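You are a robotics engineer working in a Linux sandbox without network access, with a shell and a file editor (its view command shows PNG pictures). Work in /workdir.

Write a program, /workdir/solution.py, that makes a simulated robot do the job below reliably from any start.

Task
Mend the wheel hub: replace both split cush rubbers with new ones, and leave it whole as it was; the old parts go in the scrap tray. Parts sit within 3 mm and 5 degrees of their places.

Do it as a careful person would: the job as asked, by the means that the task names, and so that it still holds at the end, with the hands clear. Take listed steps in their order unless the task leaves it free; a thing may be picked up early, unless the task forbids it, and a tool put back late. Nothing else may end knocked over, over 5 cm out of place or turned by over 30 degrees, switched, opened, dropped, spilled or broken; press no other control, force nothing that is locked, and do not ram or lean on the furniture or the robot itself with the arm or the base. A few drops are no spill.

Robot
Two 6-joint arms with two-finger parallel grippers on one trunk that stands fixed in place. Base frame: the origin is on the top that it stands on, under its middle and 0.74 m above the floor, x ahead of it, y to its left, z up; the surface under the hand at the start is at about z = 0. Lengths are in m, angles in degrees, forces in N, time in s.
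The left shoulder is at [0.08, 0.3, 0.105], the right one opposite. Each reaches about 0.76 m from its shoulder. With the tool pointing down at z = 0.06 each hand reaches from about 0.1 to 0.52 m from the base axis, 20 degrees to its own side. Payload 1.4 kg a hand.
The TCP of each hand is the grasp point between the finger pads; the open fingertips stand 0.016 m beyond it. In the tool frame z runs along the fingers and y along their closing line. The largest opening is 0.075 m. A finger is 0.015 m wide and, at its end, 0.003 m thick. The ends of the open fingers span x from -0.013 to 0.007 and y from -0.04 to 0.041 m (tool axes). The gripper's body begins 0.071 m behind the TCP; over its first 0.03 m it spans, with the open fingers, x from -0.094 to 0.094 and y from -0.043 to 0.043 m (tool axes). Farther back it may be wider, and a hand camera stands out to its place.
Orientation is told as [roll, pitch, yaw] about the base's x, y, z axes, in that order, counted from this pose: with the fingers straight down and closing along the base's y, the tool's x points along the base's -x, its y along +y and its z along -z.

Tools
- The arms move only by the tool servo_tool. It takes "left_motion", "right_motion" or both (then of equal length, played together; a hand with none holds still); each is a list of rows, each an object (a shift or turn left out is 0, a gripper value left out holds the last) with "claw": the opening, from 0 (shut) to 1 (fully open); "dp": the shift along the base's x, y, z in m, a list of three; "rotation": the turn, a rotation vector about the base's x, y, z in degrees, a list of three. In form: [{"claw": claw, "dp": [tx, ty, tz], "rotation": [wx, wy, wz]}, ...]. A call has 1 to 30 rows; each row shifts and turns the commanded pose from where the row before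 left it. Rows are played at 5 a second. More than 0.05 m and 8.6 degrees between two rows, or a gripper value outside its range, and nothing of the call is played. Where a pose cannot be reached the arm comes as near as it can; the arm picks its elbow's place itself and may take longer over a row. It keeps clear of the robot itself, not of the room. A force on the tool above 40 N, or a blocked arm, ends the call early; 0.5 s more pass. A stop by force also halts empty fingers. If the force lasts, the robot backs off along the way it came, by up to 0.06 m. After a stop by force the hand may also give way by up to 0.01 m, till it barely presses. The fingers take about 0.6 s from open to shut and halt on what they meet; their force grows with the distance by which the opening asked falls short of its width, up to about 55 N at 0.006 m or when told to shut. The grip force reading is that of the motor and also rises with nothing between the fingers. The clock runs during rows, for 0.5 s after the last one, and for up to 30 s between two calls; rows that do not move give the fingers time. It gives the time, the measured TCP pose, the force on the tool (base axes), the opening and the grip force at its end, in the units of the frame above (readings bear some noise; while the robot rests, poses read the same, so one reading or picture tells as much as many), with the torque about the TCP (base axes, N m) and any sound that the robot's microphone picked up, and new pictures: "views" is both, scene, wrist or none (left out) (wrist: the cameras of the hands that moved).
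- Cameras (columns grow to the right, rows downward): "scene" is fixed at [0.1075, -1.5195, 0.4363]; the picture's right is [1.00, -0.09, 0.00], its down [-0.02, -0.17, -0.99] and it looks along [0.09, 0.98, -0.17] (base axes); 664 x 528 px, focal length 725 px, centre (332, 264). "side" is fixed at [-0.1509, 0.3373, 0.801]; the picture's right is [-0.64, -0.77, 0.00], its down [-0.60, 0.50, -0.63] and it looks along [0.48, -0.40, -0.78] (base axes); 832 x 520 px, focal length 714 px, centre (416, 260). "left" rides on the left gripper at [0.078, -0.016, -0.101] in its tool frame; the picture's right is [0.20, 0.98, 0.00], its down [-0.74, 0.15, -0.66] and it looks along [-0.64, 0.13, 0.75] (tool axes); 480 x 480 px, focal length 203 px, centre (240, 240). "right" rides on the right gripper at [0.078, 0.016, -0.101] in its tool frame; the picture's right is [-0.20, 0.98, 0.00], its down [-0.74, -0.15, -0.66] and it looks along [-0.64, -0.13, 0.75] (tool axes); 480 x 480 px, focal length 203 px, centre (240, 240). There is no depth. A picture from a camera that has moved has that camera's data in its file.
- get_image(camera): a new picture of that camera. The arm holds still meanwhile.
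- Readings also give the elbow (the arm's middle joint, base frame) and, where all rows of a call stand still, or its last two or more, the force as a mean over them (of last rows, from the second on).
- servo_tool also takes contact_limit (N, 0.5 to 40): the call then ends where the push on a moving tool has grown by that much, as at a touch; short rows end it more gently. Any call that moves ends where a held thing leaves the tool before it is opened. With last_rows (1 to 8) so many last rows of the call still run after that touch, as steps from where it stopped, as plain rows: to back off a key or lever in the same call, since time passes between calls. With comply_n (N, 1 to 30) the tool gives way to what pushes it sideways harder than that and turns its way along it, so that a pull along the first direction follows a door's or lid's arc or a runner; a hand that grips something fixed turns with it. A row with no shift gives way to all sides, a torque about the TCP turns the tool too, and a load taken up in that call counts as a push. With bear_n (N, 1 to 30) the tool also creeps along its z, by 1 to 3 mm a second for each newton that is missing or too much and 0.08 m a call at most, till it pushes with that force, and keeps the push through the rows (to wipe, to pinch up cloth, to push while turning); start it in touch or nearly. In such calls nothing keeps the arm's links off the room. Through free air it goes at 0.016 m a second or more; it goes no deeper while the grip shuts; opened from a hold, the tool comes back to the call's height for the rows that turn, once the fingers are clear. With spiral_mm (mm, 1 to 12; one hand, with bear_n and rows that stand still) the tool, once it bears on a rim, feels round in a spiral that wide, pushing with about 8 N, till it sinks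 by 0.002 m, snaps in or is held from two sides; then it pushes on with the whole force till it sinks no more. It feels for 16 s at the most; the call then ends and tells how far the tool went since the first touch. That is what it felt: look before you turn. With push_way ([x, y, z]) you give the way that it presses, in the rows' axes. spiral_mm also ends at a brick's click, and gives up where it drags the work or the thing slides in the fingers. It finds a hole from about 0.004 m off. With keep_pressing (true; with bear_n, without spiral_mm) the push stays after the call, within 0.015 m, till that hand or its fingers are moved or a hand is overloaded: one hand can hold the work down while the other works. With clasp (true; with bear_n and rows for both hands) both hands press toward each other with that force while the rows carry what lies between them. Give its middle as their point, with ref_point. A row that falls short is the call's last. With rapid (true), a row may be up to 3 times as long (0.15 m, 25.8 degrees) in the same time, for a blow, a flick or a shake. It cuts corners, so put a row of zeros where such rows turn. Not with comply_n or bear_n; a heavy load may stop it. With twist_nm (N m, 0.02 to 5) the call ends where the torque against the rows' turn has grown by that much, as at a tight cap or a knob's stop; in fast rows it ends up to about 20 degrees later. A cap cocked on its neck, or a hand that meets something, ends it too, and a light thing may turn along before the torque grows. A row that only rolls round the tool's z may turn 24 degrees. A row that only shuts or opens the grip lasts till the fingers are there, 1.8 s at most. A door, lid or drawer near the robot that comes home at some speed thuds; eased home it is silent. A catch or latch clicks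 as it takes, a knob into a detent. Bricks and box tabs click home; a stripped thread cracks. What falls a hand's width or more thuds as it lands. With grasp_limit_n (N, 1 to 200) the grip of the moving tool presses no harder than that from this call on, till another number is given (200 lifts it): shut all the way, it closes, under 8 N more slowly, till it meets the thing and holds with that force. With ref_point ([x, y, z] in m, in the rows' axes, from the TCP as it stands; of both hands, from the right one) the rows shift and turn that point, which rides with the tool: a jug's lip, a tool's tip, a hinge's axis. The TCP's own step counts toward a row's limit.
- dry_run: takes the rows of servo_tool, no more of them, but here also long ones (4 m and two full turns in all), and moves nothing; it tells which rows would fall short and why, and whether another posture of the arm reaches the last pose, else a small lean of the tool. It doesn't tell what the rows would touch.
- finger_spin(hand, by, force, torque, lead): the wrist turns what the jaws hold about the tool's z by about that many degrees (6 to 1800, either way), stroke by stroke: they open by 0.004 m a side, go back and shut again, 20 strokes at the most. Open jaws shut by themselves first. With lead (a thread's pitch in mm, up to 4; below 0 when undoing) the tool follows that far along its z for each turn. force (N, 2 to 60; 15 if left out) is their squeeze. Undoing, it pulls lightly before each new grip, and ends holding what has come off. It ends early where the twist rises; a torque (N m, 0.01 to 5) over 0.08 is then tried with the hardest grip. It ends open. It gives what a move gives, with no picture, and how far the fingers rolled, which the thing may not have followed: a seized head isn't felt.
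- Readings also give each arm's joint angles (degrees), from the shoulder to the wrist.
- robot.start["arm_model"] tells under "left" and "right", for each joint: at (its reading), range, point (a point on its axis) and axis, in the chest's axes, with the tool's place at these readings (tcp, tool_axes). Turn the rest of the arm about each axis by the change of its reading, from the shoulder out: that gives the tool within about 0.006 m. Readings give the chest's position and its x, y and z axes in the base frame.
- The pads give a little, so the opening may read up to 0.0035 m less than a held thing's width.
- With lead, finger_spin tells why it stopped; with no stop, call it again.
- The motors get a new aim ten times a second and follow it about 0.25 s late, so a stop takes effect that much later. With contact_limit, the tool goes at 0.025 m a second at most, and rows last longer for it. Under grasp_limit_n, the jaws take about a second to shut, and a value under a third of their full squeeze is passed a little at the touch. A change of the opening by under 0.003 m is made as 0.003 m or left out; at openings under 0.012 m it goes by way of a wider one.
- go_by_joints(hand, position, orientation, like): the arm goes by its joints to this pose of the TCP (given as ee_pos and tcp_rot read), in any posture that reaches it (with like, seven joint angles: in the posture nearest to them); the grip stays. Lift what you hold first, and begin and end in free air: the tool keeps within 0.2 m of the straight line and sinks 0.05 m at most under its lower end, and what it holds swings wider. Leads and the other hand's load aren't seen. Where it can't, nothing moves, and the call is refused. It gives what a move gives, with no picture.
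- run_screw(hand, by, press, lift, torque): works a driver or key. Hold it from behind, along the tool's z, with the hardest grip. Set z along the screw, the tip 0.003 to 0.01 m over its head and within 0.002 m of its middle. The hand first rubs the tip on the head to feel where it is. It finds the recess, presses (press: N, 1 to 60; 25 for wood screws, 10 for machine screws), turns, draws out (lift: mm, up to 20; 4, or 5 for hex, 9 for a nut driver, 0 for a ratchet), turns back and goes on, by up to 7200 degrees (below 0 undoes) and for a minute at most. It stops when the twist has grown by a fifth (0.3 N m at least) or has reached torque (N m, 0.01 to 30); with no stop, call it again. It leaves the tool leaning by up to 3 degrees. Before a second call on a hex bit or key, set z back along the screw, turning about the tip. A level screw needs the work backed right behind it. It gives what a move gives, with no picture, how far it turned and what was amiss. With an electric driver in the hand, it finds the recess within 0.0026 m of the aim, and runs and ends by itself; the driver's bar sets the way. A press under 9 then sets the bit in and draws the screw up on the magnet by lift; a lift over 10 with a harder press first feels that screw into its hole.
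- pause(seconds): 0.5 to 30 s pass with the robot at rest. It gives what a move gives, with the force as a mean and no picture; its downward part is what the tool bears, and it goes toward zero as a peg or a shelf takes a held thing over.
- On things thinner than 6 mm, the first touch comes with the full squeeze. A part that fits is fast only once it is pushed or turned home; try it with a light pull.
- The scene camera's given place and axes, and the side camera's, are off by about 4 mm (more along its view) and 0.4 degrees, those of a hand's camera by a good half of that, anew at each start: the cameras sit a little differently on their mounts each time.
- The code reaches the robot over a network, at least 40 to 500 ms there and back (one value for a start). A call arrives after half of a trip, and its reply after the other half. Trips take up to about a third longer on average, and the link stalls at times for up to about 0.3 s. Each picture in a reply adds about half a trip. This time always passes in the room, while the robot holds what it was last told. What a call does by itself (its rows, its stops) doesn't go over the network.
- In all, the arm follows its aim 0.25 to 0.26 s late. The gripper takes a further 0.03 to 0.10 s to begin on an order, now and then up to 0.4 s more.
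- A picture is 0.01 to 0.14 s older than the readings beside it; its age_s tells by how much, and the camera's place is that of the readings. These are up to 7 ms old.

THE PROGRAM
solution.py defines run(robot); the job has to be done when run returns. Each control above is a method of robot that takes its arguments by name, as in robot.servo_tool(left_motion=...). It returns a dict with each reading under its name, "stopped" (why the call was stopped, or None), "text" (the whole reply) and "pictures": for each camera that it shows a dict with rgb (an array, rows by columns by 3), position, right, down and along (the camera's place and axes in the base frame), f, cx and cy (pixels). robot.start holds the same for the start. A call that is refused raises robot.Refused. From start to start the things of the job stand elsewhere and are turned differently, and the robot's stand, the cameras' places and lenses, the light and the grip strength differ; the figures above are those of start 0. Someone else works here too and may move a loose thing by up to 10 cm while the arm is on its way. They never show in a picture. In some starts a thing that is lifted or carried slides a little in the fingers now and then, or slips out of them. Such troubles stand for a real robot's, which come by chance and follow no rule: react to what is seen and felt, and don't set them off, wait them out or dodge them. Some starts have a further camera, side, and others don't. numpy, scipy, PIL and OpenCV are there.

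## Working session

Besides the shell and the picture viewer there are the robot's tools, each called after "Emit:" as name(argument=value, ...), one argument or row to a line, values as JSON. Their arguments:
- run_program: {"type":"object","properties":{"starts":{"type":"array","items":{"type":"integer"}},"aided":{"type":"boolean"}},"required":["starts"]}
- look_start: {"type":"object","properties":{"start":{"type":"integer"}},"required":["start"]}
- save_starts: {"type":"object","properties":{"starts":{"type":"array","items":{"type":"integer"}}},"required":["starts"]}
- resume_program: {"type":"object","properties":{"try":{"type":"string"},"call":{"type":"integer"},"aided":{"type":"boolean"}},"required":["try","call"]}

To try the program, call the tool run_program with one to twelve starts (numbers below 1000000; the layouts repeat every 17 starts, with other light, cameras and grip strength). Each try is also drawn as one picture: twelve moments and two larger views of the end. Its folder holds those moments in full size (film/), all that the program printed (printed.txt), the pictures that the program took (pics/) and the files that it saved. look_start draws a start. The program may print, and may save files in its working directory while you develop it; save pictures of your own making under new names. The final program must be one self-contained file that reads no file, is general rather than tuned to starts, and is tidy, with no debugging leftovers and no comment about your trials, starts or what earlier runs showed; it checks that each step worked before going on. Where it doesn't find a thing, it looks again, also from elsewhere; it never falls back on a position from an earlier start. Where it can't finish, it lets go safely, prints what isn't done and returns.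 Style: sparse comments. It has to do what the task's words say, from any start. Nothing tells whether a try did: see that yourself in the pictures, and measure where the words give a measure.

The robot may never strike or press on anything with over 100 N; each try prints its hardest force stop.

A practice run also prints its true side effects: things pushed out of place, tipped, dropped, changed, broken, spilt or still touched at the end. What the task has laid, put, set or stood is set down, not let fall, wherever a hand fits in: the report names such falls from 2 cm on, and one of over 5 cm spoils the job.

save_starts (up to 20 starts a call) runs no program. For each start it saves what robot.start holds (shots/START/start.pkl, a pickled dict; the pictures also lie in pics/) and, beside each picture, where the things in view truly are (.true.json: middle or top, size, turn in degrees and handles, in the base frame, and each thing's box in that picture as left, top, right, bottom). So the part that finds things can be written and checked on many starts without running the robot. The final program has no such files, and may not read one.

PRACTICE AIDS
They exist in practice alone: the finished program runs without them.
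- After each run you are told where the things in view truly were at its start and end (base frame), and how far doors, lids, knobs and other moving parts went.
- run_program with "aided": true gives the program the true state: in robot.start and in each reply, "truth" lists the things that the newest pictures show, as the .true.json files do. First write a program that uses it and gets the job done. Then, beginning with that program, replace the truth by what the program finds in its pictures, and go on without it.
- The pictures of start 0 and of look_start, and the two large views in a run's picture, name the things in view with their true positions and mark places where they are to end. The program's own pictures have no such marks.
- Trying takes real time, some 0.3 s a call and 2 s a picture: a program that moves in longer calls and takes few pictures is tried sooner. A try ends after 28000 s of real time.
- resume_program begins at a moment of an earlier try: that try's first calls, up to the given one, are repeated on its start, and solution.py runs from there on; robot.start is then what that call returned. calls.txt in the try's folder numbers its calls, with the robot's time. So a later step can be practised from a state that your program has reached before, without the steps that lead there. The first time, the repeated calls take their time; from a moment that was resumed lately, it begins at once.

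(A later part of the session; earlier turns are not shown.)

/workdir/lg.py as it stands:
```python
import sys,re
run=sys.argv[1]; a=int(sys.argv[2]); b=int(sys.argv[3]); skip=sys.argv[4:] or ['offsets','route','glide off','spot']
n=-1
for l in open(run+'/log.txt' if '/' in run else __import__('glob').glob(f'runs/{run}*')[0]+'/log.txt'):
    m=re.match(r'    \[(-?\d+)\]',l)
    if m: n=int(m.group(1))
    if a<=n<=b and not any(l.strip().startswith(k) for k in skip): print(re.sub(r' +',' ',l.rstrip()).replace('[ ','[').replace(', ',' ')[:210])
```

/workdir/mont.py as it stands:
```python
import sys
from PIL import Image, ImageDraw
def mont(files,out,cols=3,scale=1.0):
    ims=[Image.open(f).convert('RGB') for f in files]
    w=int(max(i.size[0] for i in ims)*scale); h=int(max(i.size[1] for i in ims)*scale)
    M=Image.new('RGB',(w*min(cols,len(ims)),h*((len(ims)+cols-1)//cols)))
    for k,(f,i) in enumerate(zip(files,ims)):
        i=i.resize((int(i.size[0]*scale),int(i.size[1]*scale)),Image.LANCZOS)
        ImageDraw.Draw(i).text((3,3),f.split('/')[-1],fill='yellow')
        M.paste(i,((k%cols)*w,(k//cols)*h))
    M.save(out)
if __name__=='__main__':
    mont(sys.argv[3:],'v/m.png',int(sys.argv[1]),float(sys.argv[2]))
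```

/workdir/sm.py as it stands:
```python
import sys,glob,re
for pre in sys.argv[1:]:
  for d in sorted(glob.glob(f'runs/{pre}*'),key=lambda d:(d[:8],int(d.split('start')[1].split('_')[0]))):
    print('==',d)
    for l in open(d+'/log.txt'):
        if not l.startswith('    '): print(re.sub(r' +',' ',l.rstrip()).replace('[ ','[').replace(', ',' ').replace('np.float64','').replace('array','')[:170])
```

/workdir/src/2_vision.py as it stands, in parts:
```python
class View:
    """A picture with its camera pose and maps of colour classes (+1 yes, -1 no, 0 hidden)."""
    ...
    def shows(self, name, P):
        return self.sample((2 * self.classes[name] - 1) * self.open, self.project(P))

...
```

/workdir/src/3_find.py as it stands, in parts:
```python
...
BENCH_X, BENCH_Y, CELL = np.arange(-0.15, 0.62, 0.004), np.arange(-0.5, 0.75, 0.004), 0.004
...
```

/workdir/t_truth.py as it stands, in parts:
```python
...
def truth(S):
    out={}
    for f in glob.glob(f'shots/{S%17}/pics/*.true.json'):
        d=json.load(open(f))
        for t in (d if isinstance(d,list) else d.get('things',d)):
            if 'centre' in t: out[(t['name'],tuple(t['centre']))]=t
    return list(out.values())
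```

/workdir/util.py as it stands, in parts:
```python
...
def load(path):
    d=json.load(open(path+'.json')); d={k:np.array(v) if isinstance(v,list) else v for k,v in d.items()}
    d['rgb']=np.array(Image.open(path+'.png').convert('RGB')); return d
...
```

Emit:
run_program(
  starts=[2,3,4,5],
  aided=true,
)

```text
start 2: the program ran to its end; ended at 277 s after 121 calls; force stops 1, the hardest at 56 N; side effects: none; picture: runs/013_start2/film.png
truly, at the start (base frame, m): cush rubber middle [0.423, -0.063, 0.014], turned 127.0 degrees; cush rubber middle [0.203, -0.166, 0.014], turned 132.0 degrees; cush rubber middle [0.324, -0.094, 0.062], turned -90.0 degrees; sprocket carrier middle [0.31, -0.05, 0.082], turned -90.0 degrees; axle spacer middle [0.31, -0.05, 0.112], turned -90.0 degrees; split cush rubber middle [0.273, -0.077, 0.062], turned -90.0 degrees; scrap tray top [0.351, 0.139, 0.004], turned -40.0 degrees; cork friction plate middle [0.415, -0.45, 0.016], turned -12.0 degrees; scrap tray middle [0.351, 0.139, 0.015], turned -40.0 degrees; cork friction plate middle [0.255, -0.45, 0.016], turned -64.0 degrees; ribbed board middle [0.415, -0.53, 0.007], turned -90.0 degrees; wheel hub middle [0.31, -0.05, 0.033], turned -90.0 degrees; ribbed board middle [0.255, -0.53, 0.007], turned -90.0 degrees; wheel hub leaflet middle [0.583, -0.027, 0.133], turned -89.0 degrees; cork friction plate middle [0.415, -0.61, 0.016], turned -38.0 degrees; cork friction plate middle [0.255, -0.61, 0.016], turned -90.0 degrees
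truly, at the end (base frame, m): cush rubber middle [0.356, -0.05, 0.062], turned -90.0 degrees; cush rubber middle [0.325, -0.006, 0.062], turned 178.0 degrees; cush rubber middle [0.273, -0.023, 0.062], turned -90.0 degrees; cush rubber middle [0.273, -0.076, 0.063], turned -146.0 degrees; cush rubber middle [0.324, -0.094, 0.062], turned -90.0 degrees; sprocket carrier middle [0.156, 0.075, 0.026], turned -49.0 degrees; axle spacer middle [0.156, 0.075, 0.056], turned -49.0 degrees; split cush rubber middle [0.379, 0.118, 0.018], turned -91.0 degrees; split cush rubber middle [0.325, 0.157, 0.018], turned -50.0 degrees; scrap tray top [0.351, 0.139, 0.004], turned -40.0 degrees; cork friction plate middle [0.255, -0.45, 0.016], turned -64.0 degrees; ribbed board middle [0.255, -0.53, 0.007], turned -90.0 degrees; cork friction plate middle [0.255, -0.61, 0.016], turned -90.0 degrees; scrap tray middle [0.351, 0.139, 0.015], turned -40.0 degrees; cork friction plate middle [0.415, -0.45, 0.016], turned -12.0 degrees; ribbed board middle [0.415, -0.53, 0.007], turned -90.0 degrees
! 47 the tray is not where it was thought to be
! 48 the tray is not where it was thought to be
! 49 the tray is not where it was thought to be
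! 50 the tray is not where it was thought to be
!! ~~^^
  File "solution.py", line 1445, in work
    self.step()
    ~~~~~~~~~^^
  File "solution.py", line 1423, in step
    return self.look_round(f"{kind} rubber", lambda views: self.spot_loose(views, kind, count) or self.loose(kind))
           ~~~~~~~~~~~~~~~^^^^^^^^^^^^^^^^^^^^^^^^^^^^^^^^^^^^^^^^^^^^^^^^^^^^^^^^^^^^^^^^^^^^^^^^^^^^^^^^^^^^^^^^^
  File "solution.py", line 962, in look_round
    raise Stuck(f"the {wanted} is not to be seen")
<run_path>.Stuck: the good rubber is not to be seen

start 3: the program ran to its end; ended at 279 s after 131 calls; force stops 0; side effects: none; picture: runs/013_start3/film.png
truly, at the start (base frame, m): cush rubber middle [0.075, 0.091, 0.014], turned -122.0 degrees; cush rubber middle [0.189, 0.14, 0.014], turned 139.0 degrees; cush rubber middle [0.324, -0.044, 0.062], turned -90.0 degrees; sprocket carrier middle [0.31, 0.0, 0.082], turned -90.0 degrees; axle spacer middle [0.31, 0.0, 0.112], turned -90.0 degrees; split cush rubber middle [0.273, -0.027, 0.062], turned -90.0 degrees; scrap tray top [0.36, 0.22, 0.004], turned -90.0 degrees; scrap tray middle [0.36, 0.22, 0.015], turned -90.0 degrees; cork friction plate middle [0.415, -0.4, 0.016], turned -12.0 degrees; cork friction plate middle [0.255, -0.4, 0.016], turned -64.0 degrees; ribbed board middle [0.415, -0.48, 0.007], turned -90.0 degrees; ribbed board middle [0.255, -0.48, 0.007], turned -90.0 degrees; cork friction plate middle [0.415, -0.56, 0.016], turned -38.0 degrees; wheel hub middle [0.31, 0.0, 0.033], turned -90.0 degrees; wheel hub leaflet middle [0.542, -0.001, 0.133], turned -88.0 degrees
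truly, at the end (base frame, m): cush rubber middle [0.349, -0.004, 0.062], turned -91.0 degrees; cush rubber middle [0.266, -0.03, 0.062], turned -3.0 degrees; cush rubber middle [0.267, 0.024, 0.062], turned -91.0 degrees; cush rubber middle [0.318, 0.04, 0.064], turned 73.0 degrees; cush rubber middle [0.317, -0.047, 0.062], turned -91.0 degrees; sprocket carrier middle [0.303, -0.003, 0.083], turned -91.0 degrees; axle spacer middle [0.302, -0.004, 0.113], turned -91.0 degrees; scrap tray top [0.36, 0.22, 0.004], turned -90.0 degrees; cork friction plate middle [0.255, -0.4, 0.016], turned -64.0 degrees; ribbed board middle [0.255, -0.48, 0.007], turned -90.0 degrees; cork friction plate middle [0.255, -0.56, 0.016], turned -90.0 degrees; cork friction plate middle [0.415, -0.4, 0.016], turned -12.0 degrees; ribbed board middle [0.415, -0.48, 0.007], turned -90.0 degrees; scrap tray middle [0.36, 0.22, 0.015], turned -90.0 degrees; cork friction plate middle [0.415, -0.56, 0.016], turned -38.0 degrees; parts board middle [0.43, -0.75, 0.011], turned -90.0 degrees
! 48 the tray is not where it was thought to be
! 49 the tray is not where it was thought to be
! 50 the tray is not where it was thought to be
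! 51 the tray is not where it was thought to be

start 4: the program ran to its end; ended at 204 s after 66 calls; force stops 1, the hardest at 60 N; side effects: none; picture: runs/013_start4/film.png
truly, at the start (base frame, m): cush rubber middle [0.356, -0.05, 0.062], turned -90.0 degrees; cush rubber middle [0.439, -0.122, 0.014], turned -99.0 degrees; cush rubber middle [0.208, 0.093, 0.014], turned -34.0 degrees; cush rubber middle [0.324, -0.094, 0.062], turned -90.0 degrees; sprocket carrier middle [0.31, -0.05, 0.082], turned -90.0 degrees; axle spacer middle [0.31, -0.05, 0.112], turned -90.0 degrees; split cush rubber middle [0.273, -0.077, 0.062], turned -90.0 degrees; scrap tray top [0.36, 0.17, 0.004], turned -90.0 degrees; scrap tray middle [0.36, 0.17, 0.015], turned -90.0 degrees; cork friction plate middle [0.415, -0.45, 0.016], turned -12.0 degrees; cork friction plate middle [0.255, -0.45, 0.016], turned -64.0 degrees; ribbed board middle [0.415, -0.53, 0.007], turned -90.0 degrees; wheel hub middle [0.31, -0.05, 0.033], turned -90.0 degrees; wheel hub leaflet middle [0.592, -0.071, 0.133], turned -91.0 degrees; ribbed board middle [0.255, -0.53, 0.007], turned -90.0 degrees; cork friction plate middle [0.415, -0.61, 0.016], turned -38.0 degrees
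truly, at the end (base frame, m): cush rubber middle [0.356, -0.05, 0.062], turned -90.0 degrees; cush rubber middle [0.439, -0.122, 0.014], turned -99.0 degrees; cush rubber middle [0.273, -0.023, 0.062], turned -90.0 degrees; cush rubber middle [0.208, 0.093, 0.014], turned -34.0 degrees; cush rubber middle [0.324, -0.094, 0.062], turned -90.0 degrees; sprocket carrier middle [0.329, -0.259, 0.026], turned -119.0 degrees; axle spacer middle [0.329, -0.259, 0.056], turned -119.0 degrees; split cush rubber middle [0.355, 0.195, 0.018], turned -90.0 degrees; split cush rubber middle [0.273, -0.077, 0.062], turned -90.0 degrees; scrap tray top [0.36, 0.17, 0.004], turned -90.0 degrees; cork friction plate middle [0.255, -0.45, 0.016], turned -64.0 degrees; ribbed board middle [0.255, -0.53, 0.007], turned -90.0 degrees; cork friction plate middle [0.255, -0.61, 0.016], turned -90.0 degrees; scrap tray middle [0.36, 0.17, 0.015], turned -90.0 degrees; cork friction plate middle [0.415, -0.45, 0.016], turned -12.0 degrees; ribbed board middle [0.415, -0.53, 0.007], turned -90.0 degrees
!! ~^^
  File "solution.py", line 1445, in work
    self.step()
    ~~~~~~~~~^^
  File "solution.py", line 1423, in step
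    return self.look_round(f"{kind} rubber", lambda views: self.spot_loose(views, kind, count) or self.loose(kind))
           ~~~~~~~~~~~~~~~^^^^^^^^^^^^^^^^^^^^^^^^^^^^^^^^^^^^^^^^^^^^^^^^^^^^^^^^^^^^^^^^^^^^^^^^^^^^^^^^^^^^^^^^^
  File "solution.py", line 962, in look_round
    raise Stuck(f"the {wanted} is not to be seen")
<run_path>.Stuck: the split rubber is not to be seen

start 5: the program ran to its end; ended at 254 s after 117 calls; force stops 3, the hardest at 50 N; side effects: none; picture: runs/013_start5/film.png
truly, at the start (base frame, m): cush rubber middle [0.126, 0.102, 0.014], turned -93.0 degrees; cush rubber middle [0.118, 0.048, 0.014], turned -139.0 degrees; cush rubber middle [0.324, -0.094, 0.062], turned -90.0 degrees; sprocket carrier middle [0.31, -0.05, 0.082], turned -90.0 degrees; axle spacer middle [0.31, -0.05, 0.112], turned -90.0 degrees; split cush rubber middle [0.273, -0.077, 0.062], turned -90.0 degrees; scrap tray top [0.36, 0.17, 0.004], turned -90.0 degrees; scrap tray middle [0.36, 0.17, 0.015], turned -90.0 degrees; cork friction plate middle [0.415, -0.45, 0.016], turned -12.0 degrees; cork friction plate middle [0.255, -0.45, 0.016], turned -64.0 degrees; ribbed board middle [0.415, -0.53, 0.007], turned -90.0 degrees; wheel hub middle [0.31, -0.05, 0.033], turned -90.0 degrees; wheel hub leaflet middle [0.558, 0.065, 0.133], turned -89.0 degrees; ribbed board middle [0.255, -0.53, 0.007], turned -90.0 degrees; cork friction plate middle [0.415, -0.61, 0.016], turned -38.0 degrees; cork friction plate middle [0.255, -0.61, 0.016], turned -90.0 degrees
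truly, at the end (base frame, m): cush rubber middle [0.351, -0.051, 0.062], turned -93.0 degrees; cush rubber middle [0.266, -0.074, 0.063], turned -143.0 degrees; cush rubber middle [0.269, -0.02, 0.062], turned -93.0 degrees; cush rubber middle [0.322, -0.006, 0.062], turned 180.0 degrees; cush rubber middle [0.317, -0.093, 0.062], turned -93.0 degrees; sprocket carrier middle [0.305, -0.049, 0.083], turned -93.0 degrees; axle spacer middle [0.306, -0.048, 0.113], turned -93.0 degrees; split cush rubber middle [0.356, 0.195, 0.018], turned -100.0 degrees; split cush rubber middle [0.363, 0.144, 0.018], turned -90.0 degrees; scrap tray top [0.36, 0.17, 0.004], turned -90.0 degrees; cork friction plate middle [0.255, -0.45, 0.016], turned -64.0 degrees; ribbed board middle [0.255, -0.53, 0.007], turned -90.0 degrees; cork friction plate middle [0.255, -0.61, 0.016], turned -90.0 degrees; cork friction plate middle [0.415, -0.45, 0.016], turned -12.0 degrees; ribbed board middle [0.415, -0.53, 0.007], turned -90.0 degrees; cork friction plate middle [0.415, -0.61, 0.016], turned -38.0 degrees
! 6 the arm did not get where it was sent
! 7 the arm did not get where it was sent
! 8 the arm did not get where it was sent
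! 9 the arm did not get where it was sent
! 10 the arm did not get where it was sent
! 11 the arm did not get where it was sent
! 12 the arm did not get where it was sent
! 26 the arm did not get where it was sent
```

```bash
cd /workdir && python3 sm.py 013_start2 013_start4
```

```text
== runs/013_start2
 take carrier right [1.87 1.39] [45. 19. 85. 67. 91. 12.]
 lift [-1.7 -2.5 -7.9]
 park [154. 76. -56.] rot [0. 0. 40.6] 0.83
 pockets ['good' 'split' 'empty' 'split' 'good'] [None None None None None]
 grasp split rubber left 1.28 lean 8 [48. 30. 75. 67. 88. 2.]
 pull [-8.9 -9.4 -9.9 -1.4]
 note 33 stopped in row 3 (left hand): the force on the tool changed by as much as was asked; the commanded pose now lies on the row's line as far along as the tool got N
 note 34 stopped in row 3 (left hand): the force on the tool changed by as much as was asked; the commanded pose now lies on the row's line as far along as the tool got N
 in tray [(([0.382 0.116]) (0.85))] [0.3818 0.1166 0.0166]
 grasp split rubber left 2.03 lean 16 [60. 29. 76. 58. 87. 3.]
 pull [-8.4 -4.9 -10.8 -1.0]
! 47 the tray is not where it was thought to be
! 48 the tray is not where it was thought to be
! 49 the tray is not where it was thought to be
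! 50 the tray is not where it was thought to be
 note 54 stopped in row 3 (left hand): the force on the tool changed by as much as was asked; the commanded pose now lies on the row's line as far along as the tool got N
 note 55 stopped in row 3 (left hand): the force on the tool changed by as much as was asked; the commanded pose now lies on the row's line as far along as the tool got N
 in tray [(([0.33  0.156]) (0.82)) (([0.382 0.12 ]) (0.58))] [0.3267 0.1553 0.016 ]
 grasp good rubber right 0.21 lean 0 [31. -10. 134. 55. 90. 64.]
 insert 3 0.0 0
 entry [0. 0.] 11.3 10.6 [1.3 1.2 7.1]
 pushed 0.008 2.5 [-3.4 -3.2 2.8]
 pushed 0.011 2.3 [-0.1 0.6 3.7]
 pushed 0.014 1.3 [-3.2 -4. 0.3]
 seat error 1.6
 grasp good rubber right 0.81 lean 8 [32. 39. 70. 62. 95. 35.]
 insert 1 0.0 8
 entry [0. 0.] 11.3 9.2 [2. 2.9 7.8]
 pushed 0.008 2.9 [-1.7 -2.7 2.4]
 pushed 0.011 0.8 [-2.6 -3. -1.3]
 pushed 0.014 0.7 [-2.8 -2.4 -2.1]
 seat error 0.7
 note 118 stopped in row 3 (left hand): the force on the tool passed its limit at 56 N (the readings are from after the stop); the commanded pose is now the measured one 
!! ~~^^
 File "solution.py" line 1445 in work
 File "solution.py" line 1423 in step
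 File "solution.py" line 962 in look_round
<run_path>.Stuck: the good rubber is not to be seen

== runs/013_start4
 take carrier right [2.39 1.2] [44. 19. 84. 68. 90. 10.]
 lift [-1.7 -2.3 -7.9]
 park [330. -260. -56.] rot [-0. -0. -28.8] 0.64
 pockets ['good' 'split' 'good' 'empty' 'good'] [None None None None None]
 grasp split rubber left 1.28 lean 8 [50. 31. 73. 66. 90. 2.]
 pull [-8.2 -12.4 -11.8 -14.5]
 note 35 stopped in row 3 (left hand): the force on the tool changed by as much as was asked; the commanded pose now lies on the row's line as far along as the tool got N
 note 36 stopped in row 3 (left hand): the force on the tool changed by as much as was asked; the commanded pose now lies on the row's line as far along as the tool got N
 in tray [(([0.358 0.196]) (0.83))] [0.356 0.1952 0.0183]
 note 63 stopped in row 3 (left hand): the force on the tool passed its limit at 60 N (the readings are from after the stop); the commanded pose is now the measured one N
!! ~^^
 File "solution.py" line 1445 in work
 File "solution.py" line 1423 in step
 File "solution.py" line 962 in look_round
<run_path>.Stuck: the split rubber is not to be seen
```

```bash
cd /workdir && python3 sm.py 013_start3 013_start5
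```

```text
== runs/013_start3
 take carrier right [1.97 1.8] [50. 21. 83. 62. 93. 14.]
 lift [-1.1 -2.1 -8.4]
 park [250. -196. -56.] rot [-0. 0. -8.4] 0.68
 pockets ['good' 'split' 'good' 'split' 'good'] [None None None None None]
 grasp split rubber left 1.0 lean 0 [51. 23. 87. 68. 89. -66.]
 pull [-7.6 -8.8 -6.0 -2.9]
 note 33 stopped in row 3 (left hand): the force on the tool changed by as much as was asked; the commanded pose now lies on the row's line as far along as the tool got N
 note 34 stopped in row 3 (left hand): the force on the tool changed by as much as was asked; the commanded pose now lies on the row's line as far along as the tool got N
 in tray [(([0.362 0.188]) (0.82))] [0.3628 0.1891 0.0174]
 grasp split rubber left 1.51 lean 0 [64. 23. 86. 68. 89. -93.]
 pull [-6.6 -13.7 -13.1 -13.9]
! 48 the tray is not where it was thought to be
! 49 the tray is not where it was thought to be
! 50 the tray is not where it was thought to be
! 51 the tray is not where it was thought to be
 note 55 stopped in row 3 (left hand): the force on the tool changed by as much as was asked; the commanded pose now lies on the row's line as far along as the tool got N
 note 56 stopped in row 3 (left hand): the force on the tool changed by as much as was asked; the commanded pose now lies on the row's line as far along as the tool got N
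 in tray [(([0.334 0.196]) (0.49))] [0.3319 0.197 0.0198]
 grasp good rubber left 0.22 lean 0 [53. -3. 128. 52. 89. 5.]
 insert 1 0.2 0
 entry [0. 0.] 11.0 11.2 [-0.1 -3.4 6.9]
 entry [0.0022 0. ] 8.2 8.3 [-1.2 -1.9 8.5]
 entry [-0.0022 0. ] 12.2 9.6 [1.4 -2.5 4.8]
 pushed 0.008 7.1 [-2. -0.5 7.3]
 pushed 0.011 7.2 [-4.1 1.5 4.3]
 pushed 0.014 6.6 [-3.8 1.7 2.5]
 seat error 11.1
 grasp good rubber right 0.77 lean 0 [81. 30. 86. 65. 90. 72.]
 insert 3 0.51 0
 entry [0. 0.] 11.0 7.7 [-0.1 1.3 8.2]
 pushed 0.008 -0.6 [-2.8 -4. 0.5]
 seat error 0.1
 pockets ['good' 'good' 'good' 'good' 'good'] ['good' 'good' 'good' 'good' 'good']
 seat errors [(0.3) inf (0.2) (1.6) (0.4)]
 take carrier right [1.88 0.94] [27. -7. 127. 54. 90. -0.]
 lift [-0.4 0. -8.6]
 mount [0. 0.] [21.6 22.7 19.8 16.9 18. ] [0.1 0.3 14.9]
 mount [0.0022 0. ] [18.6 18.8 19. 18.9 18.6] [3. 2.9 8.6]
 pushed 0.004 [4.2 4.2 2.6 1.6 2.6] [-2.2 -3.1 -1.3]
 pushed 0.007 [2. 2.3 1.7 1. 1.2] [-2.2 -3.9 0.2]
 carrier [-1.8 0.8 92.1] rot [1.1 -0.2 0.3]
== runs/013_start5
 take carrier right [2.77 1.53] [44. 22. 81. 72. 91. 5.]
 note 6 stopped in row 4 (left hand): the force on the tool passed its limit at 50 N (the readings are from after the stop); the commanded pose is now the measured one No
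! 6 the arm did not get where it was sent
 take carrier right [2.77 1.53] [44. 22. 81. 72. 91. 5.]
! 7 the arm did not get where it was sent
 take carrier right [2.77 1.53] [44. 22. 81. 72. 91. 5.]
 note 8 stopped in row 3 (left hand): the force on the tool passed its limit at 50 N (the readings are from after the stop); the commanded pose is now the measured one No
! 8 the arm did not get where it was sent
 take carrier right [2.77 1.53] [44. 22. 81. 72. 91. 5.]
! 9 the arm did not get where it was sent
 take carrier right [2.77 1.53] [44. 22. 81. 72. 91. 5.]
 note 10 stopped in row 3 (left hand): the force on the tool passed its limit at 46 N (the readings are from after the stop); the commanded pose is now the measured one N
! 10 the arm did not get where it was sent
 take carrier right [2.77 1.53] [44. 22. 81. 72. 91. 5.]
! 11 the arm did not get where it was sent
 take carrier right [2.77 1.53] [44. 22. 81. 72. 91. 5.]
! 12 the arm did not get where it was sent
 take carrier right [2.77 1.53] [44. 22. 81. 72. 91. 5.]
 lift [-4.4 -4.5 -9.8]
 park [330. -260. -56.] rot [0. -0. -27.3] 0.65
 pockets ['good' 'split' 'good' 'split' 'good'] [None None None None None]
 grasp split rubber left 1.9 lean 16 [47. 27. 81. 61. 91. 5.]
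! 26 the arm did not get where it was sent
 grasp split rubber left 1.9 lean 16 [47. 27. 81. 61. 91. 5.]
 pull [-2.8 -6.5 -2.9 -1.8]
 note 41 stopped in row 3 (left hand): the force on the tool changed by as much as was asked; the commanded pose now lies on the row's line as far along as the tool got N
 note 42 stopped in row 3 (left hand): the force on the tool changed by as much as was asked; the commanded pose now lies on the row's line as far along as the tool got N
 in tray [(([0.358 0.192]) (0.85))] [0.3562 0.1939 0.0176]
 grasp split rubber left 2.21 lean 16 [58. 33. 71. 65. 88. -4.]
 pull [-7.5 -12.1 -12.8 -10.7]
 note 59 stopped in row 3 (left hand): the force on the tool changed by as much as was asked; the commanded pose now lies on the row's line as far along as the tool got N
 note 60 stopped in row 3 (left hand): the force on the tool changed by as much as was asked; the commanded pose now lies on the row's line as far along as the tool got N
 in tray [(([0.366 0.144]) (0.84)) (([0.358 0.196]) (0.81))] [0.3644 0.1439 0.0178]
 grasp good rubber right 0.67 lean 8 [80. 34. 79. 61. 89. -13.]
 insert 3 0.0 8
 entry [0. 0.] 11.3 9.5 [1.7 0.5 5.1]
 pushed 0.008 2.5 [-2.5 -3.5 -2.6]
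 pushed 0.011 2.6 [-1.3 -2.5 -0.5]
 pushed 0.014 2.3 [-2.2 -2.5 0. ]
 seat error 2.0
 grasp good rubber right 1.06 lean 8 [79. 23. 97. 55. 90. -4.]
 insert 1 0.29 8
 entry [0. 0.] 11.4 9.8 [0.1 0.9 5.2]
 pushed 0.008 2.3 [-2. -3.6 -1.6]
 pushed 0.011 1.5 [-2.7 -3.4 -1.7]
 pushed 0.014 1.4 [-2.9 -3.6 -2.7]
 seat error 1.6
 pockets ['good' 'good' 'good' 'good' 'good'] ['good' 'good' 'good' 'good' 'good']
 seat errors [(0.1) (1.4) (0.1) (5.0) (0.3)]
 take carrier right [inf 0.66] [9. 6. 114. 55. 90. -3.]
 lift [0.2 -0.4 -8.4]
 mount [0. 0.] [17.1 17.4 18.4 18.7 17.9] [0.9 2.4 6.1]
 pushed 0.004 [0.6 1. 2.5 3.2 2. ] [-0.6 -1.5 1.5]
 pushed 0.007 [0.3 0.7 1.9 2.4 1.4] [-2.7 -2.8 -1.4]
 carrier [0.5 0.6 91.6] rot [-0.4 1.2 -0.1]
```

```bash
cd /workdir && python3 lg.py 013_start5 -1 13 "spot" "glide off" hub carrier note take | cut -c1-190; python3 lg.py 013_start4 61 65 spot note | cut -c1-190
```

```text
 [-1] t 0.0 left [0.3974 0.2976 0.132] [-0.2 0.2 0.1] F [-0.7 -0.4 0.2] w 0.075 0.1
 TRUTH cush ru [0.126 0.102 0.014] -93.0 0; cush ru [0.118 0.048 0.014] -139.0 0; cush ru [0.324 -0.094 0.062] -90.0 0; sprocke [0.31 -0.05 0.082] -90.0 0; axle sp [0.31 -0.05 0.112] -90.0 0
 [0] t 0.0 right [0.3977 -0.2981 0.131] [0.2 0.1 -0.1] F [0.0 -0.1 -0.6] w 0.075 0.1
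 [1] t 3.6 left [0.2284 0.1596 0.2199] [-0.3 -24.9 -40.1] F [0.8 -0.8 1.2] w 0.075 0.1
 TRUTH cush ru [0.273 -0.023 0.062] -90.0 0
 [2] t 7.4 right [0.229 -0.1568 0.2189] [-0.1 -25.2 40.3] F [-0.9 -1.1 -1.5] w 0.075 0.1
 offsets left [-0. -0. -0. -5.1 -0.1 0. ] [0. 0. 0.3] was [298.6 -33.5 63.4] rot [3.3 4. -2.2] now [302.9 -55.2 89.8] rot [0. 0.1 -2.2]
 offsets right [0. -0.1 -0. -2.3 0.1 2.7] [-0. -0.5 -0.8] was [308.7 -57.3 81.1] rot [-2.6 1.3 2.7] now [311.9 -50.3 90.3] rot [-0.2 0.2 0.2]
 leaflet [464.5 55.3 0. ] rot [0. 0. -0.6] [1.13 1.49 1.49]
 tray [359.7 169.9 0. ] rot [0. 0. 91.4] [2.16 1.89 1.87]
 route [0. 0.] [0. 0.] 0.42
 [3] t 12.6 right [0.2136 -0.4115 0.2075] [-1.0 -22.5 -32.5] F [0.2 -0.7 0.9] w 0.075 0.0
 route [0. 0.] [0. 0.] 0.1
 [4] t 14.5 left [0.1773 0.1789 0.1812] [-0.4 -4.7 -46.8] F [0.5 0.4 1.7] w 0.075 0.1
 route [0. 0.] [0. 0.] 0.42
 [5] t 18.6 left [0.2223 0.3722 0.2076] [-10.3 -20.3 27.9] F [12.5 -24.8 4.3] w 0.0726 0.0
 perch the arm did not get where it was sent
 route [0. 0.] [0. 0.] 0.05
 [6] t 20.5 left [0.226 0.3716 0.2062] [-11.1 -20.6 27.6] F [1.5 -2.6 1.5] w 0.0706 0.1 stopped in row 4 (left hand): the force on the tool passed its limit at 50 N (the readings are from af
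! 6 the arm did not get where it was sent
 route [0. 0.] [0. 0.] 0.06
 [7] t 22.3 left [0.2219 0.3741 0.2047] [-9.7 -19.5 28.8] F [16.7 -19.2 -0.1] w 0.0685 0.1
! 7 the arm did not get where it was sent
 route [0. 0.] [0. 0.] 0.05
 [8] t 23.9 left [0.225 0.3722 0.2054] [-10.8 -19.8 29.2] F [2.5 -4.0 -3.2] w 0.0662 0.1 stopped in row 3 (left hand): the force on the tool passed its limit at 50 N (the readings are from a
! 8 the arm did not get where it was sent
 route [0. 0.] [0. 0.] 0.05
 [9] t 25.6 left [0.2198 0.3745 0.2036] [-9.6 -19.3 28.8] F [15.3 -13.5 -1.6] w 0.0646 0.0
! 9 the arm did not get where it was sent
 route [0. 0.] [0. 0.] 0.05
 [10] t 27.2 left [0.2229 0.3715 0.2041] [-11.1 -19.5 28.1] F [-0.9 -0.4 -3.3] w 0.0622 0.1 stopped in row 3 (left hand): the force on the tool passed its limit at 46 N (the readings are fro
! 10 the arm did not get where it was sent
 route [0. 0.] [0. 0.] 0.06
 [11] t 29.0 left [0.2169 0.376 0.2028] [-8.7 -18.3 29.5] F [16.4 -17.6 -7.0] w 0.0603 0.1
! 11 the arm did not get where it was sent
 route [0. 0.] [0. 0.] 0.04
 [12] t 30.5 left [0.2144 0.3787 0.2006] [-7.3 -18.3 29.9] F [23.5 -29.0 -3.6] w 0.0592 0.1
! 12 the arm did not get where it was sent
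 route [0. 0.] [0.04 0.06] 0.75
 [13] t 34.7 right [0.3132 -0.0592 0.1603] [-0.5 -5.2 38.9] F [-3.3 -2.0 -2.8] w 0.06 0.0
 offsets right [0. -0. -0. -2.4 0.1 2.7] [0. -0.6 -2.2] was [311.7 -51. 91.7] rot [-0.1 -0. 0.6] now [311.5 -50.6 90.3] rot [0. -0. 0.6]
 share 0.89
 [61] t 189.9 right [0.1344 -0.0937 0.2215] [2.2 -24.7 67.4] F [-0.6 -1.0 -1.9] w 0.0749 0.1
 route [0. 0.] [0. 0.] 0.56
 [62] t 195.2 right [0.2217 -0.4094 0.208] [2.2 -25.0 -37.5] F [0.7 0.0 1.0] w 0.0749 0.0
 route [0. 0.] [0. 0.] 0.32
 [63] t 196.7 left [0.2459 0.4026 0.2195] [-11.3 -28.2 37.9] F [-0.1 -2.8 -2.9] w 0.0705 0.0 stopped in row 3 (left hand): the force on the tool passed its limit at 60 N (the readings are fr
 perch the arm did not get where it was sent
 route [0. 0.] [0. 0.] 0.04
 [64] t 198.7 left [0.2423 0.41 0.2128] [-4.8 -27.9 36.9] F [7.8 -7.1 1.8] w 0.0697 0.0
 route [0. 0.] [0. 0.] 0.3
 [65] t 202.2 right [0.0515 -0.4526 0.1794] [1.4 -6.2 -97.0] F [-0.5 -0.1 0.8] w 0.0749 0.0
!! ~^^
 File "solution.py" line 1445 in work
 self.step()
 ~~~~~~~~~^^
 File "solution.py" line 1423 in step
 return self.look_round(f"{kind} rubber" lambda views: self.spot_loose(views kind count) or self.loose(kind))
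 ~~~~~~~~~~~~~~~^^^^^^^^^^^^^^^^^^^^^^^^^^^^^^^^^^^^^^^^^^^^^^^^^^^^^^^^^^^^^^^^^^^^^^^^^^^^^^^^^^^^^^^^^
 File "solution.py" line 962 in look_round
 raise Stuck(f"the {wanted} is not to be seen")
<run_path>.Stuck: the split rubber is not to be seen

 END [{'name': 'cush rubber' 'centre': [0.356 -0.05 0.062] 'size': [0.03 0.03 0.028] 'yaw': -90.0 'tilt': 0 'foot_top_z': [0.048 0.076]} {'name': 'cush rubber' 'centre': [0.439 -0.122 0.014]
```

View /workdir/runs/013_start5/film.png

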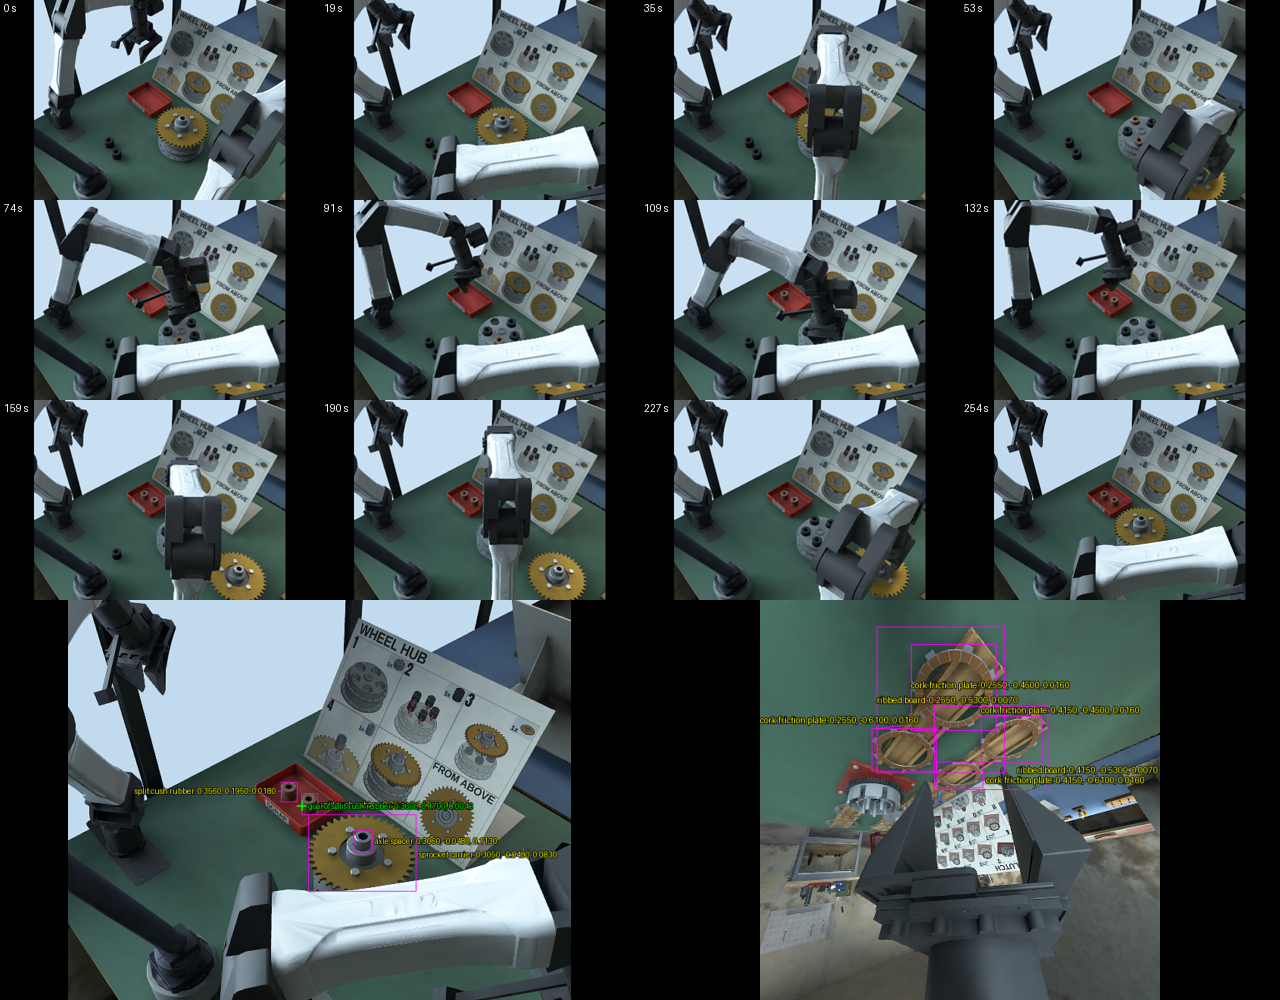

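```bash
cd /workdir && cat util.py | head -30; ls shots/0/pics; cat > t_edge.py <<'EOF'
import pickle, numpy as np, solution as S, t_truth, cv2
ims=[]
for s in range(17):
    st=pickle.load(open(f'shots/{s}/start.pkl','rb'))
    tr=t_truth.truth(s)
    hub=[t for t in tr if t['name']=='wheel hub'][0]['centre']; tray=[t for t in tr if t['name']=='scrap tray'][0]['centre']
    out=[]
    for name,p in st['pictures'].items():
        if name=='right': continue
        v=S.View(p)
        b=cv2.blur(v.shows('bench',S.BENCH),(3,3))>0.6
        ys=S.BENCH_Y[b.sum(0)>8]
        out.append((name,round(float(ys.max()),3) if len(ys) else None))
    print(s,hub[:2],tray[:2],out)
EOF
python3 t_edge.py
```

```text
import numpy as np, cv2, json, pickle
from PIL import Image
def load(path):
    d=json.load(open(path+'.json')); d={k:np.array(v) if isinstance(v,list) else v for k,v in d.items()}
    d['rgb']=np.array(Image.open(path+'.png').convert('RGB')); return d
def proj(p,P):
    Rm=np.array([p['right'],p['down'],p['along']]); q=(np.asarray(P)-p['position'])@Rm.T
    return np.stack([p['cx']+p['f']*q[...,0]/q[...,2],p['cy']+p['f']*q[...,1]/q[...,2]],-1)
def circ(c,r,z,n=100):
    a=np.linspace(0,2*np.pi,n); return np.stack([c[0]+r*np.cos(a),c[1]+r*np.sin(a),z+0*a],1)
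def show(p,curves,box=None,k=4,gain=1.0):
    im=np.clip(p['rgb']*gain,0,255).astype(np.uint8); x0,y0,x1,y1=box or (0,0,im.shape[1],im.shape[0])
    im=cv2.resize(im[y0:y1,x0:x1],None,fx=k,fy=k,interpolation=cv2.INTER_CUBIC)
    for c in curves:
        uv=(proj(p,c)-[x0,y0])*k-0.5
        for u in uv: cv2.circle(im,(int(round(u[0])),int(round(u[1]))),0,(255,0,255),-1)
    return im
def rect(p,c,z,half=0.1,res=0.00025):
    g=np.arange(-half,half,res); Y,Xx=np.meshgrid(-g,-g)
    uv=proj(p,np.stack([c[0]+Xx,c[1]+Y,z+0*Y],-1)).astype(np.float32)-0.5
    return cv2.remap(p['rgb'],uv[...,0],uv[...,1],cv2.INTER_CUBIC)
def sv(im,name='v/a.png'): Image.fromarray(im).save(name)
000_left.json
000_left.png
000_left.true.json
000_right.json
000_right.png
000_right.true.json
000_scene.json
000_scene.png
000_scene.true.json
000_side.json
000_side.png
000_side.true.json
0 [0.31, 0.0] [0.353, 0.178] [('scene', 0.444), ('left', 0.432), ('side', 0.428)]
1 [0.26, 0.0] [0.251, 0.291] [('scene', 0.424), ('left', 0.428), ('side', 0.424)]
2 [0.31, -0.05] [0.351, 0.139] [('scene', 0.388), ('left', 0.376), ('side', 0.372)]
3 [0.31, 0.0] [0.36, 0.22] [('scene', 0.384), ('left', 0.428), ('side', 0.424)]
4 [0.31, -0.05] [0.36, 0.17] [('scene', 0.368), ('left', 0.384), ('side', 0.38)]
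5 [0.31, -0.05] [0.36, 0.17] [('scene', 0.384), ('left', 0.376), ('side', 0.372)]
6 [0.31, -0.05] [0.239, 0.27] [('scene', 0.368), ('left', 0.376), ('side', 0.38)]
7 [0.31, -0.05] [0.36, 0.17] [('scene', 0.372), ('left', 0.372), ('side', 0.336)]Traceback (most recent call last):
  File "/workdir/t_edge.py", line 6, in <module>
    hub=[t for t in tr if t['name']=='wheel hub'][0]['centre']; tray=[t for t in tr if t['name']=='scrap tray'][0]['centre']
                                                                     ~~~~~~~~~~~~~~~~~~~~~~~~~~~~~~~~~~~~~~~~~~^^^
IndexError: list index out of range
```

```bash
cd /workdir && sed -i "s/tray=\[t for t in tr if t\['name'\]=='scrap tray'\]\[0\]\['centre'\]/tray=([t['centre'] for t in tr if t['name']=='scrap tray']+[[0,0]])[0]/; s/range(17)/range(8,17)/" t_edge.py && python3 t_edge.py; python3 mont.py 3 0.55 shots/5/pics/000_scene.png shots/5/pics/000_side.png runs/013_start5/o004_left.jpg shots/8/pics/000_scene.png shots/14/pics/000_scene.png runs/013_start4/o001_left.jpg
```

```text
8 [0.26, 0.2] [0, 0] [('scene', 0.636), ('left', 0.668), ('side', 0.628)]
9 [0.26, 0.0] [0.31, 0.22] [('scene', 0.42), ('left', 0.42), ('side', 0.42)]
10 [0.31, 0.15] [0.204, 0.481] [('scene', 0.564), ('left', 0.568), ('side', 0.58)]
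11 [0.31, -0.05] [0.245, 0.25] [('scene', 0.376), ('left', 0.388), ('side', 0.36)]
12 [0.31, -0.05] [0.311, 0.22] [('scene', 0.388), ('left', 0.372), ('side', 0.356)]
13 [0.31, -0.05] [0.36, 0.17] [('scene', 0.372), ('left', 0.372), ('side', 0.364)]
14 [0.21, -0.05] [0.257, 0.143] [('scene', 0.36), ('left', 0.376), ('side', 0.348)]
15 [0.31, 0.05] [0.36, 0.27] [('scene', 0.464), ('left', 0.464), ('side', 0.48)]
16 [0.31, -0.05] [0.348, 0.112] [('scene', 0.384), ('left', 0.384), ('side', 0.368)]
```

View /workdir/v/m.png

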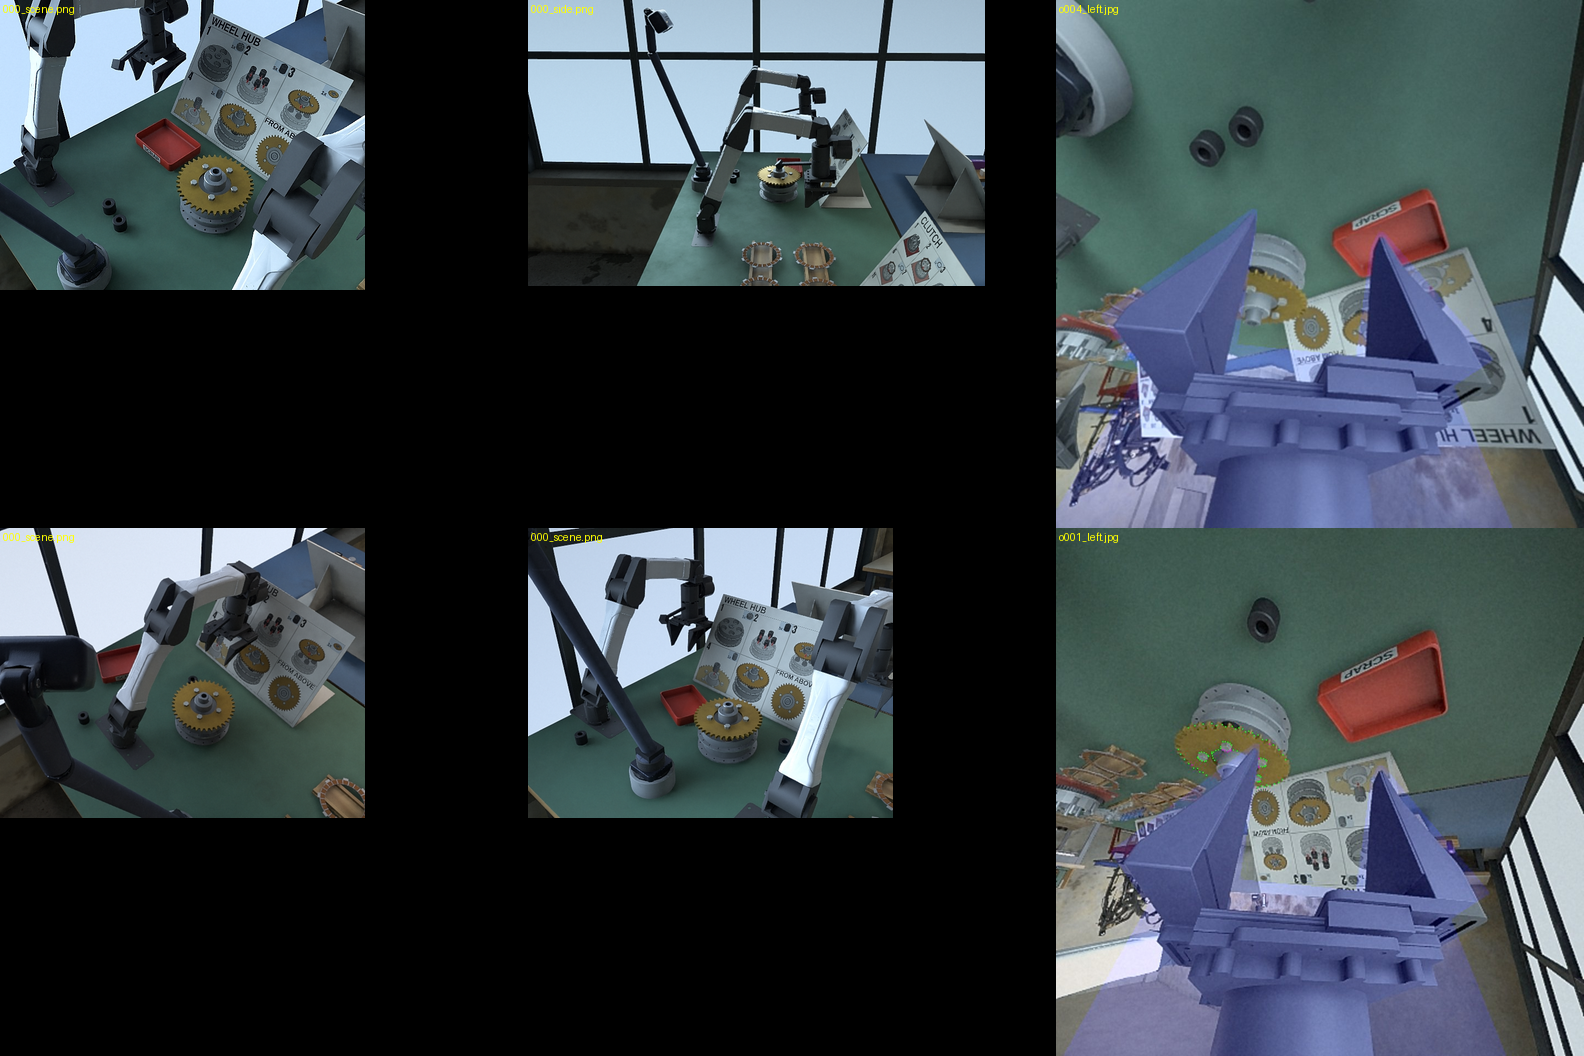

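```bash
cd /workdir && for r in 2 4; do grep -n -B12 "^  pockets" runs/013_start$r/log.txt | grep -o '\[[0-9]*\] t' | tail -1; done; python3 lg.py 013_start2 46 51 offsets route "glide off" held hold TRUTH hub| cut -c1-150; ls runs/013_start2/o02* runs/013_start4/o02*
```

```text
[18] t
[19] t
 [46] t 91.3 left [0.268 -0.075 0.13] [-3.7 -16.7 -56.8] F [-1.7 3.5 -1.8] w 0.0241 52.5
 [47] t 95.3 left [0.3316 0.1583 0.1096] [-3.0 -16.9 -56.5] F [2.7 -0.9 1.5] w 0.0241 52.1
 tray [324.9 133.4 0. ] rot [0. 0. 51.] [0.7 0.69 0.29]
! 47 the tray is not where it was thought to be
 [48] t 97.8 left [0.3382 0.1614 0.1104] [-1.8 -18.4 -96.4] F [1.2 -0.8 0.0] w 0.0241 52.0
 tray [357.7 138. 0. ] rot [0. 0. -41.6] [0.68 0.68 0.29]
! 48 the tray is not where it was thought to be
 [49] t 100.7 left [0.3189 0.1688 0.1107] [-3.9 -16.9 -46.7] F [0.2 0.0 -0.5] w 0.0241 52.0
 tray [324.4 140.8 0. ] rot [0. 0. 50.2] [0.69 0.67 0.29]
! 49 the tray is not where it was thought to be
 [50] t 104.1 left [0.3383 0.1615 0.1104] [-2.5 -14.5 23.3] F [-1.6 1.3 -1.4] w 0.0241 51.7
 tray [355.9 140.1 0. ] rot [0. 0. -40.] [0.71 0.52 0.27]
! 50 the tray is not where it was thought to be
 [51] t 106.6 left [0.3278 0.1604 0.1105] [-3.4 -15.5 -16.3] F [1.0 -1.2 0.5] w 0.0241 52.1
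 tray [348.6 137.1 0. ] rot [0. 0. -42.7] [0.69 0.46 0.28]
runs/013_start2/o020_left.jpg
runs/013_start2/o021_left.jpg
runs/013_start2/o029_left.jpg
runs/013_start4/o021_left.jpg
runs/013_start4/o022_left.jpg
```

```bash
cd /workdir && python3 mont.py 2 0.7 runs/013_start2/o018_*.jpg runs/013_start4/o019_*.jpg runs/013_start2/o047_left.jpg runs/013_start2/o049_left.jpg
```

```text
(no output)
```

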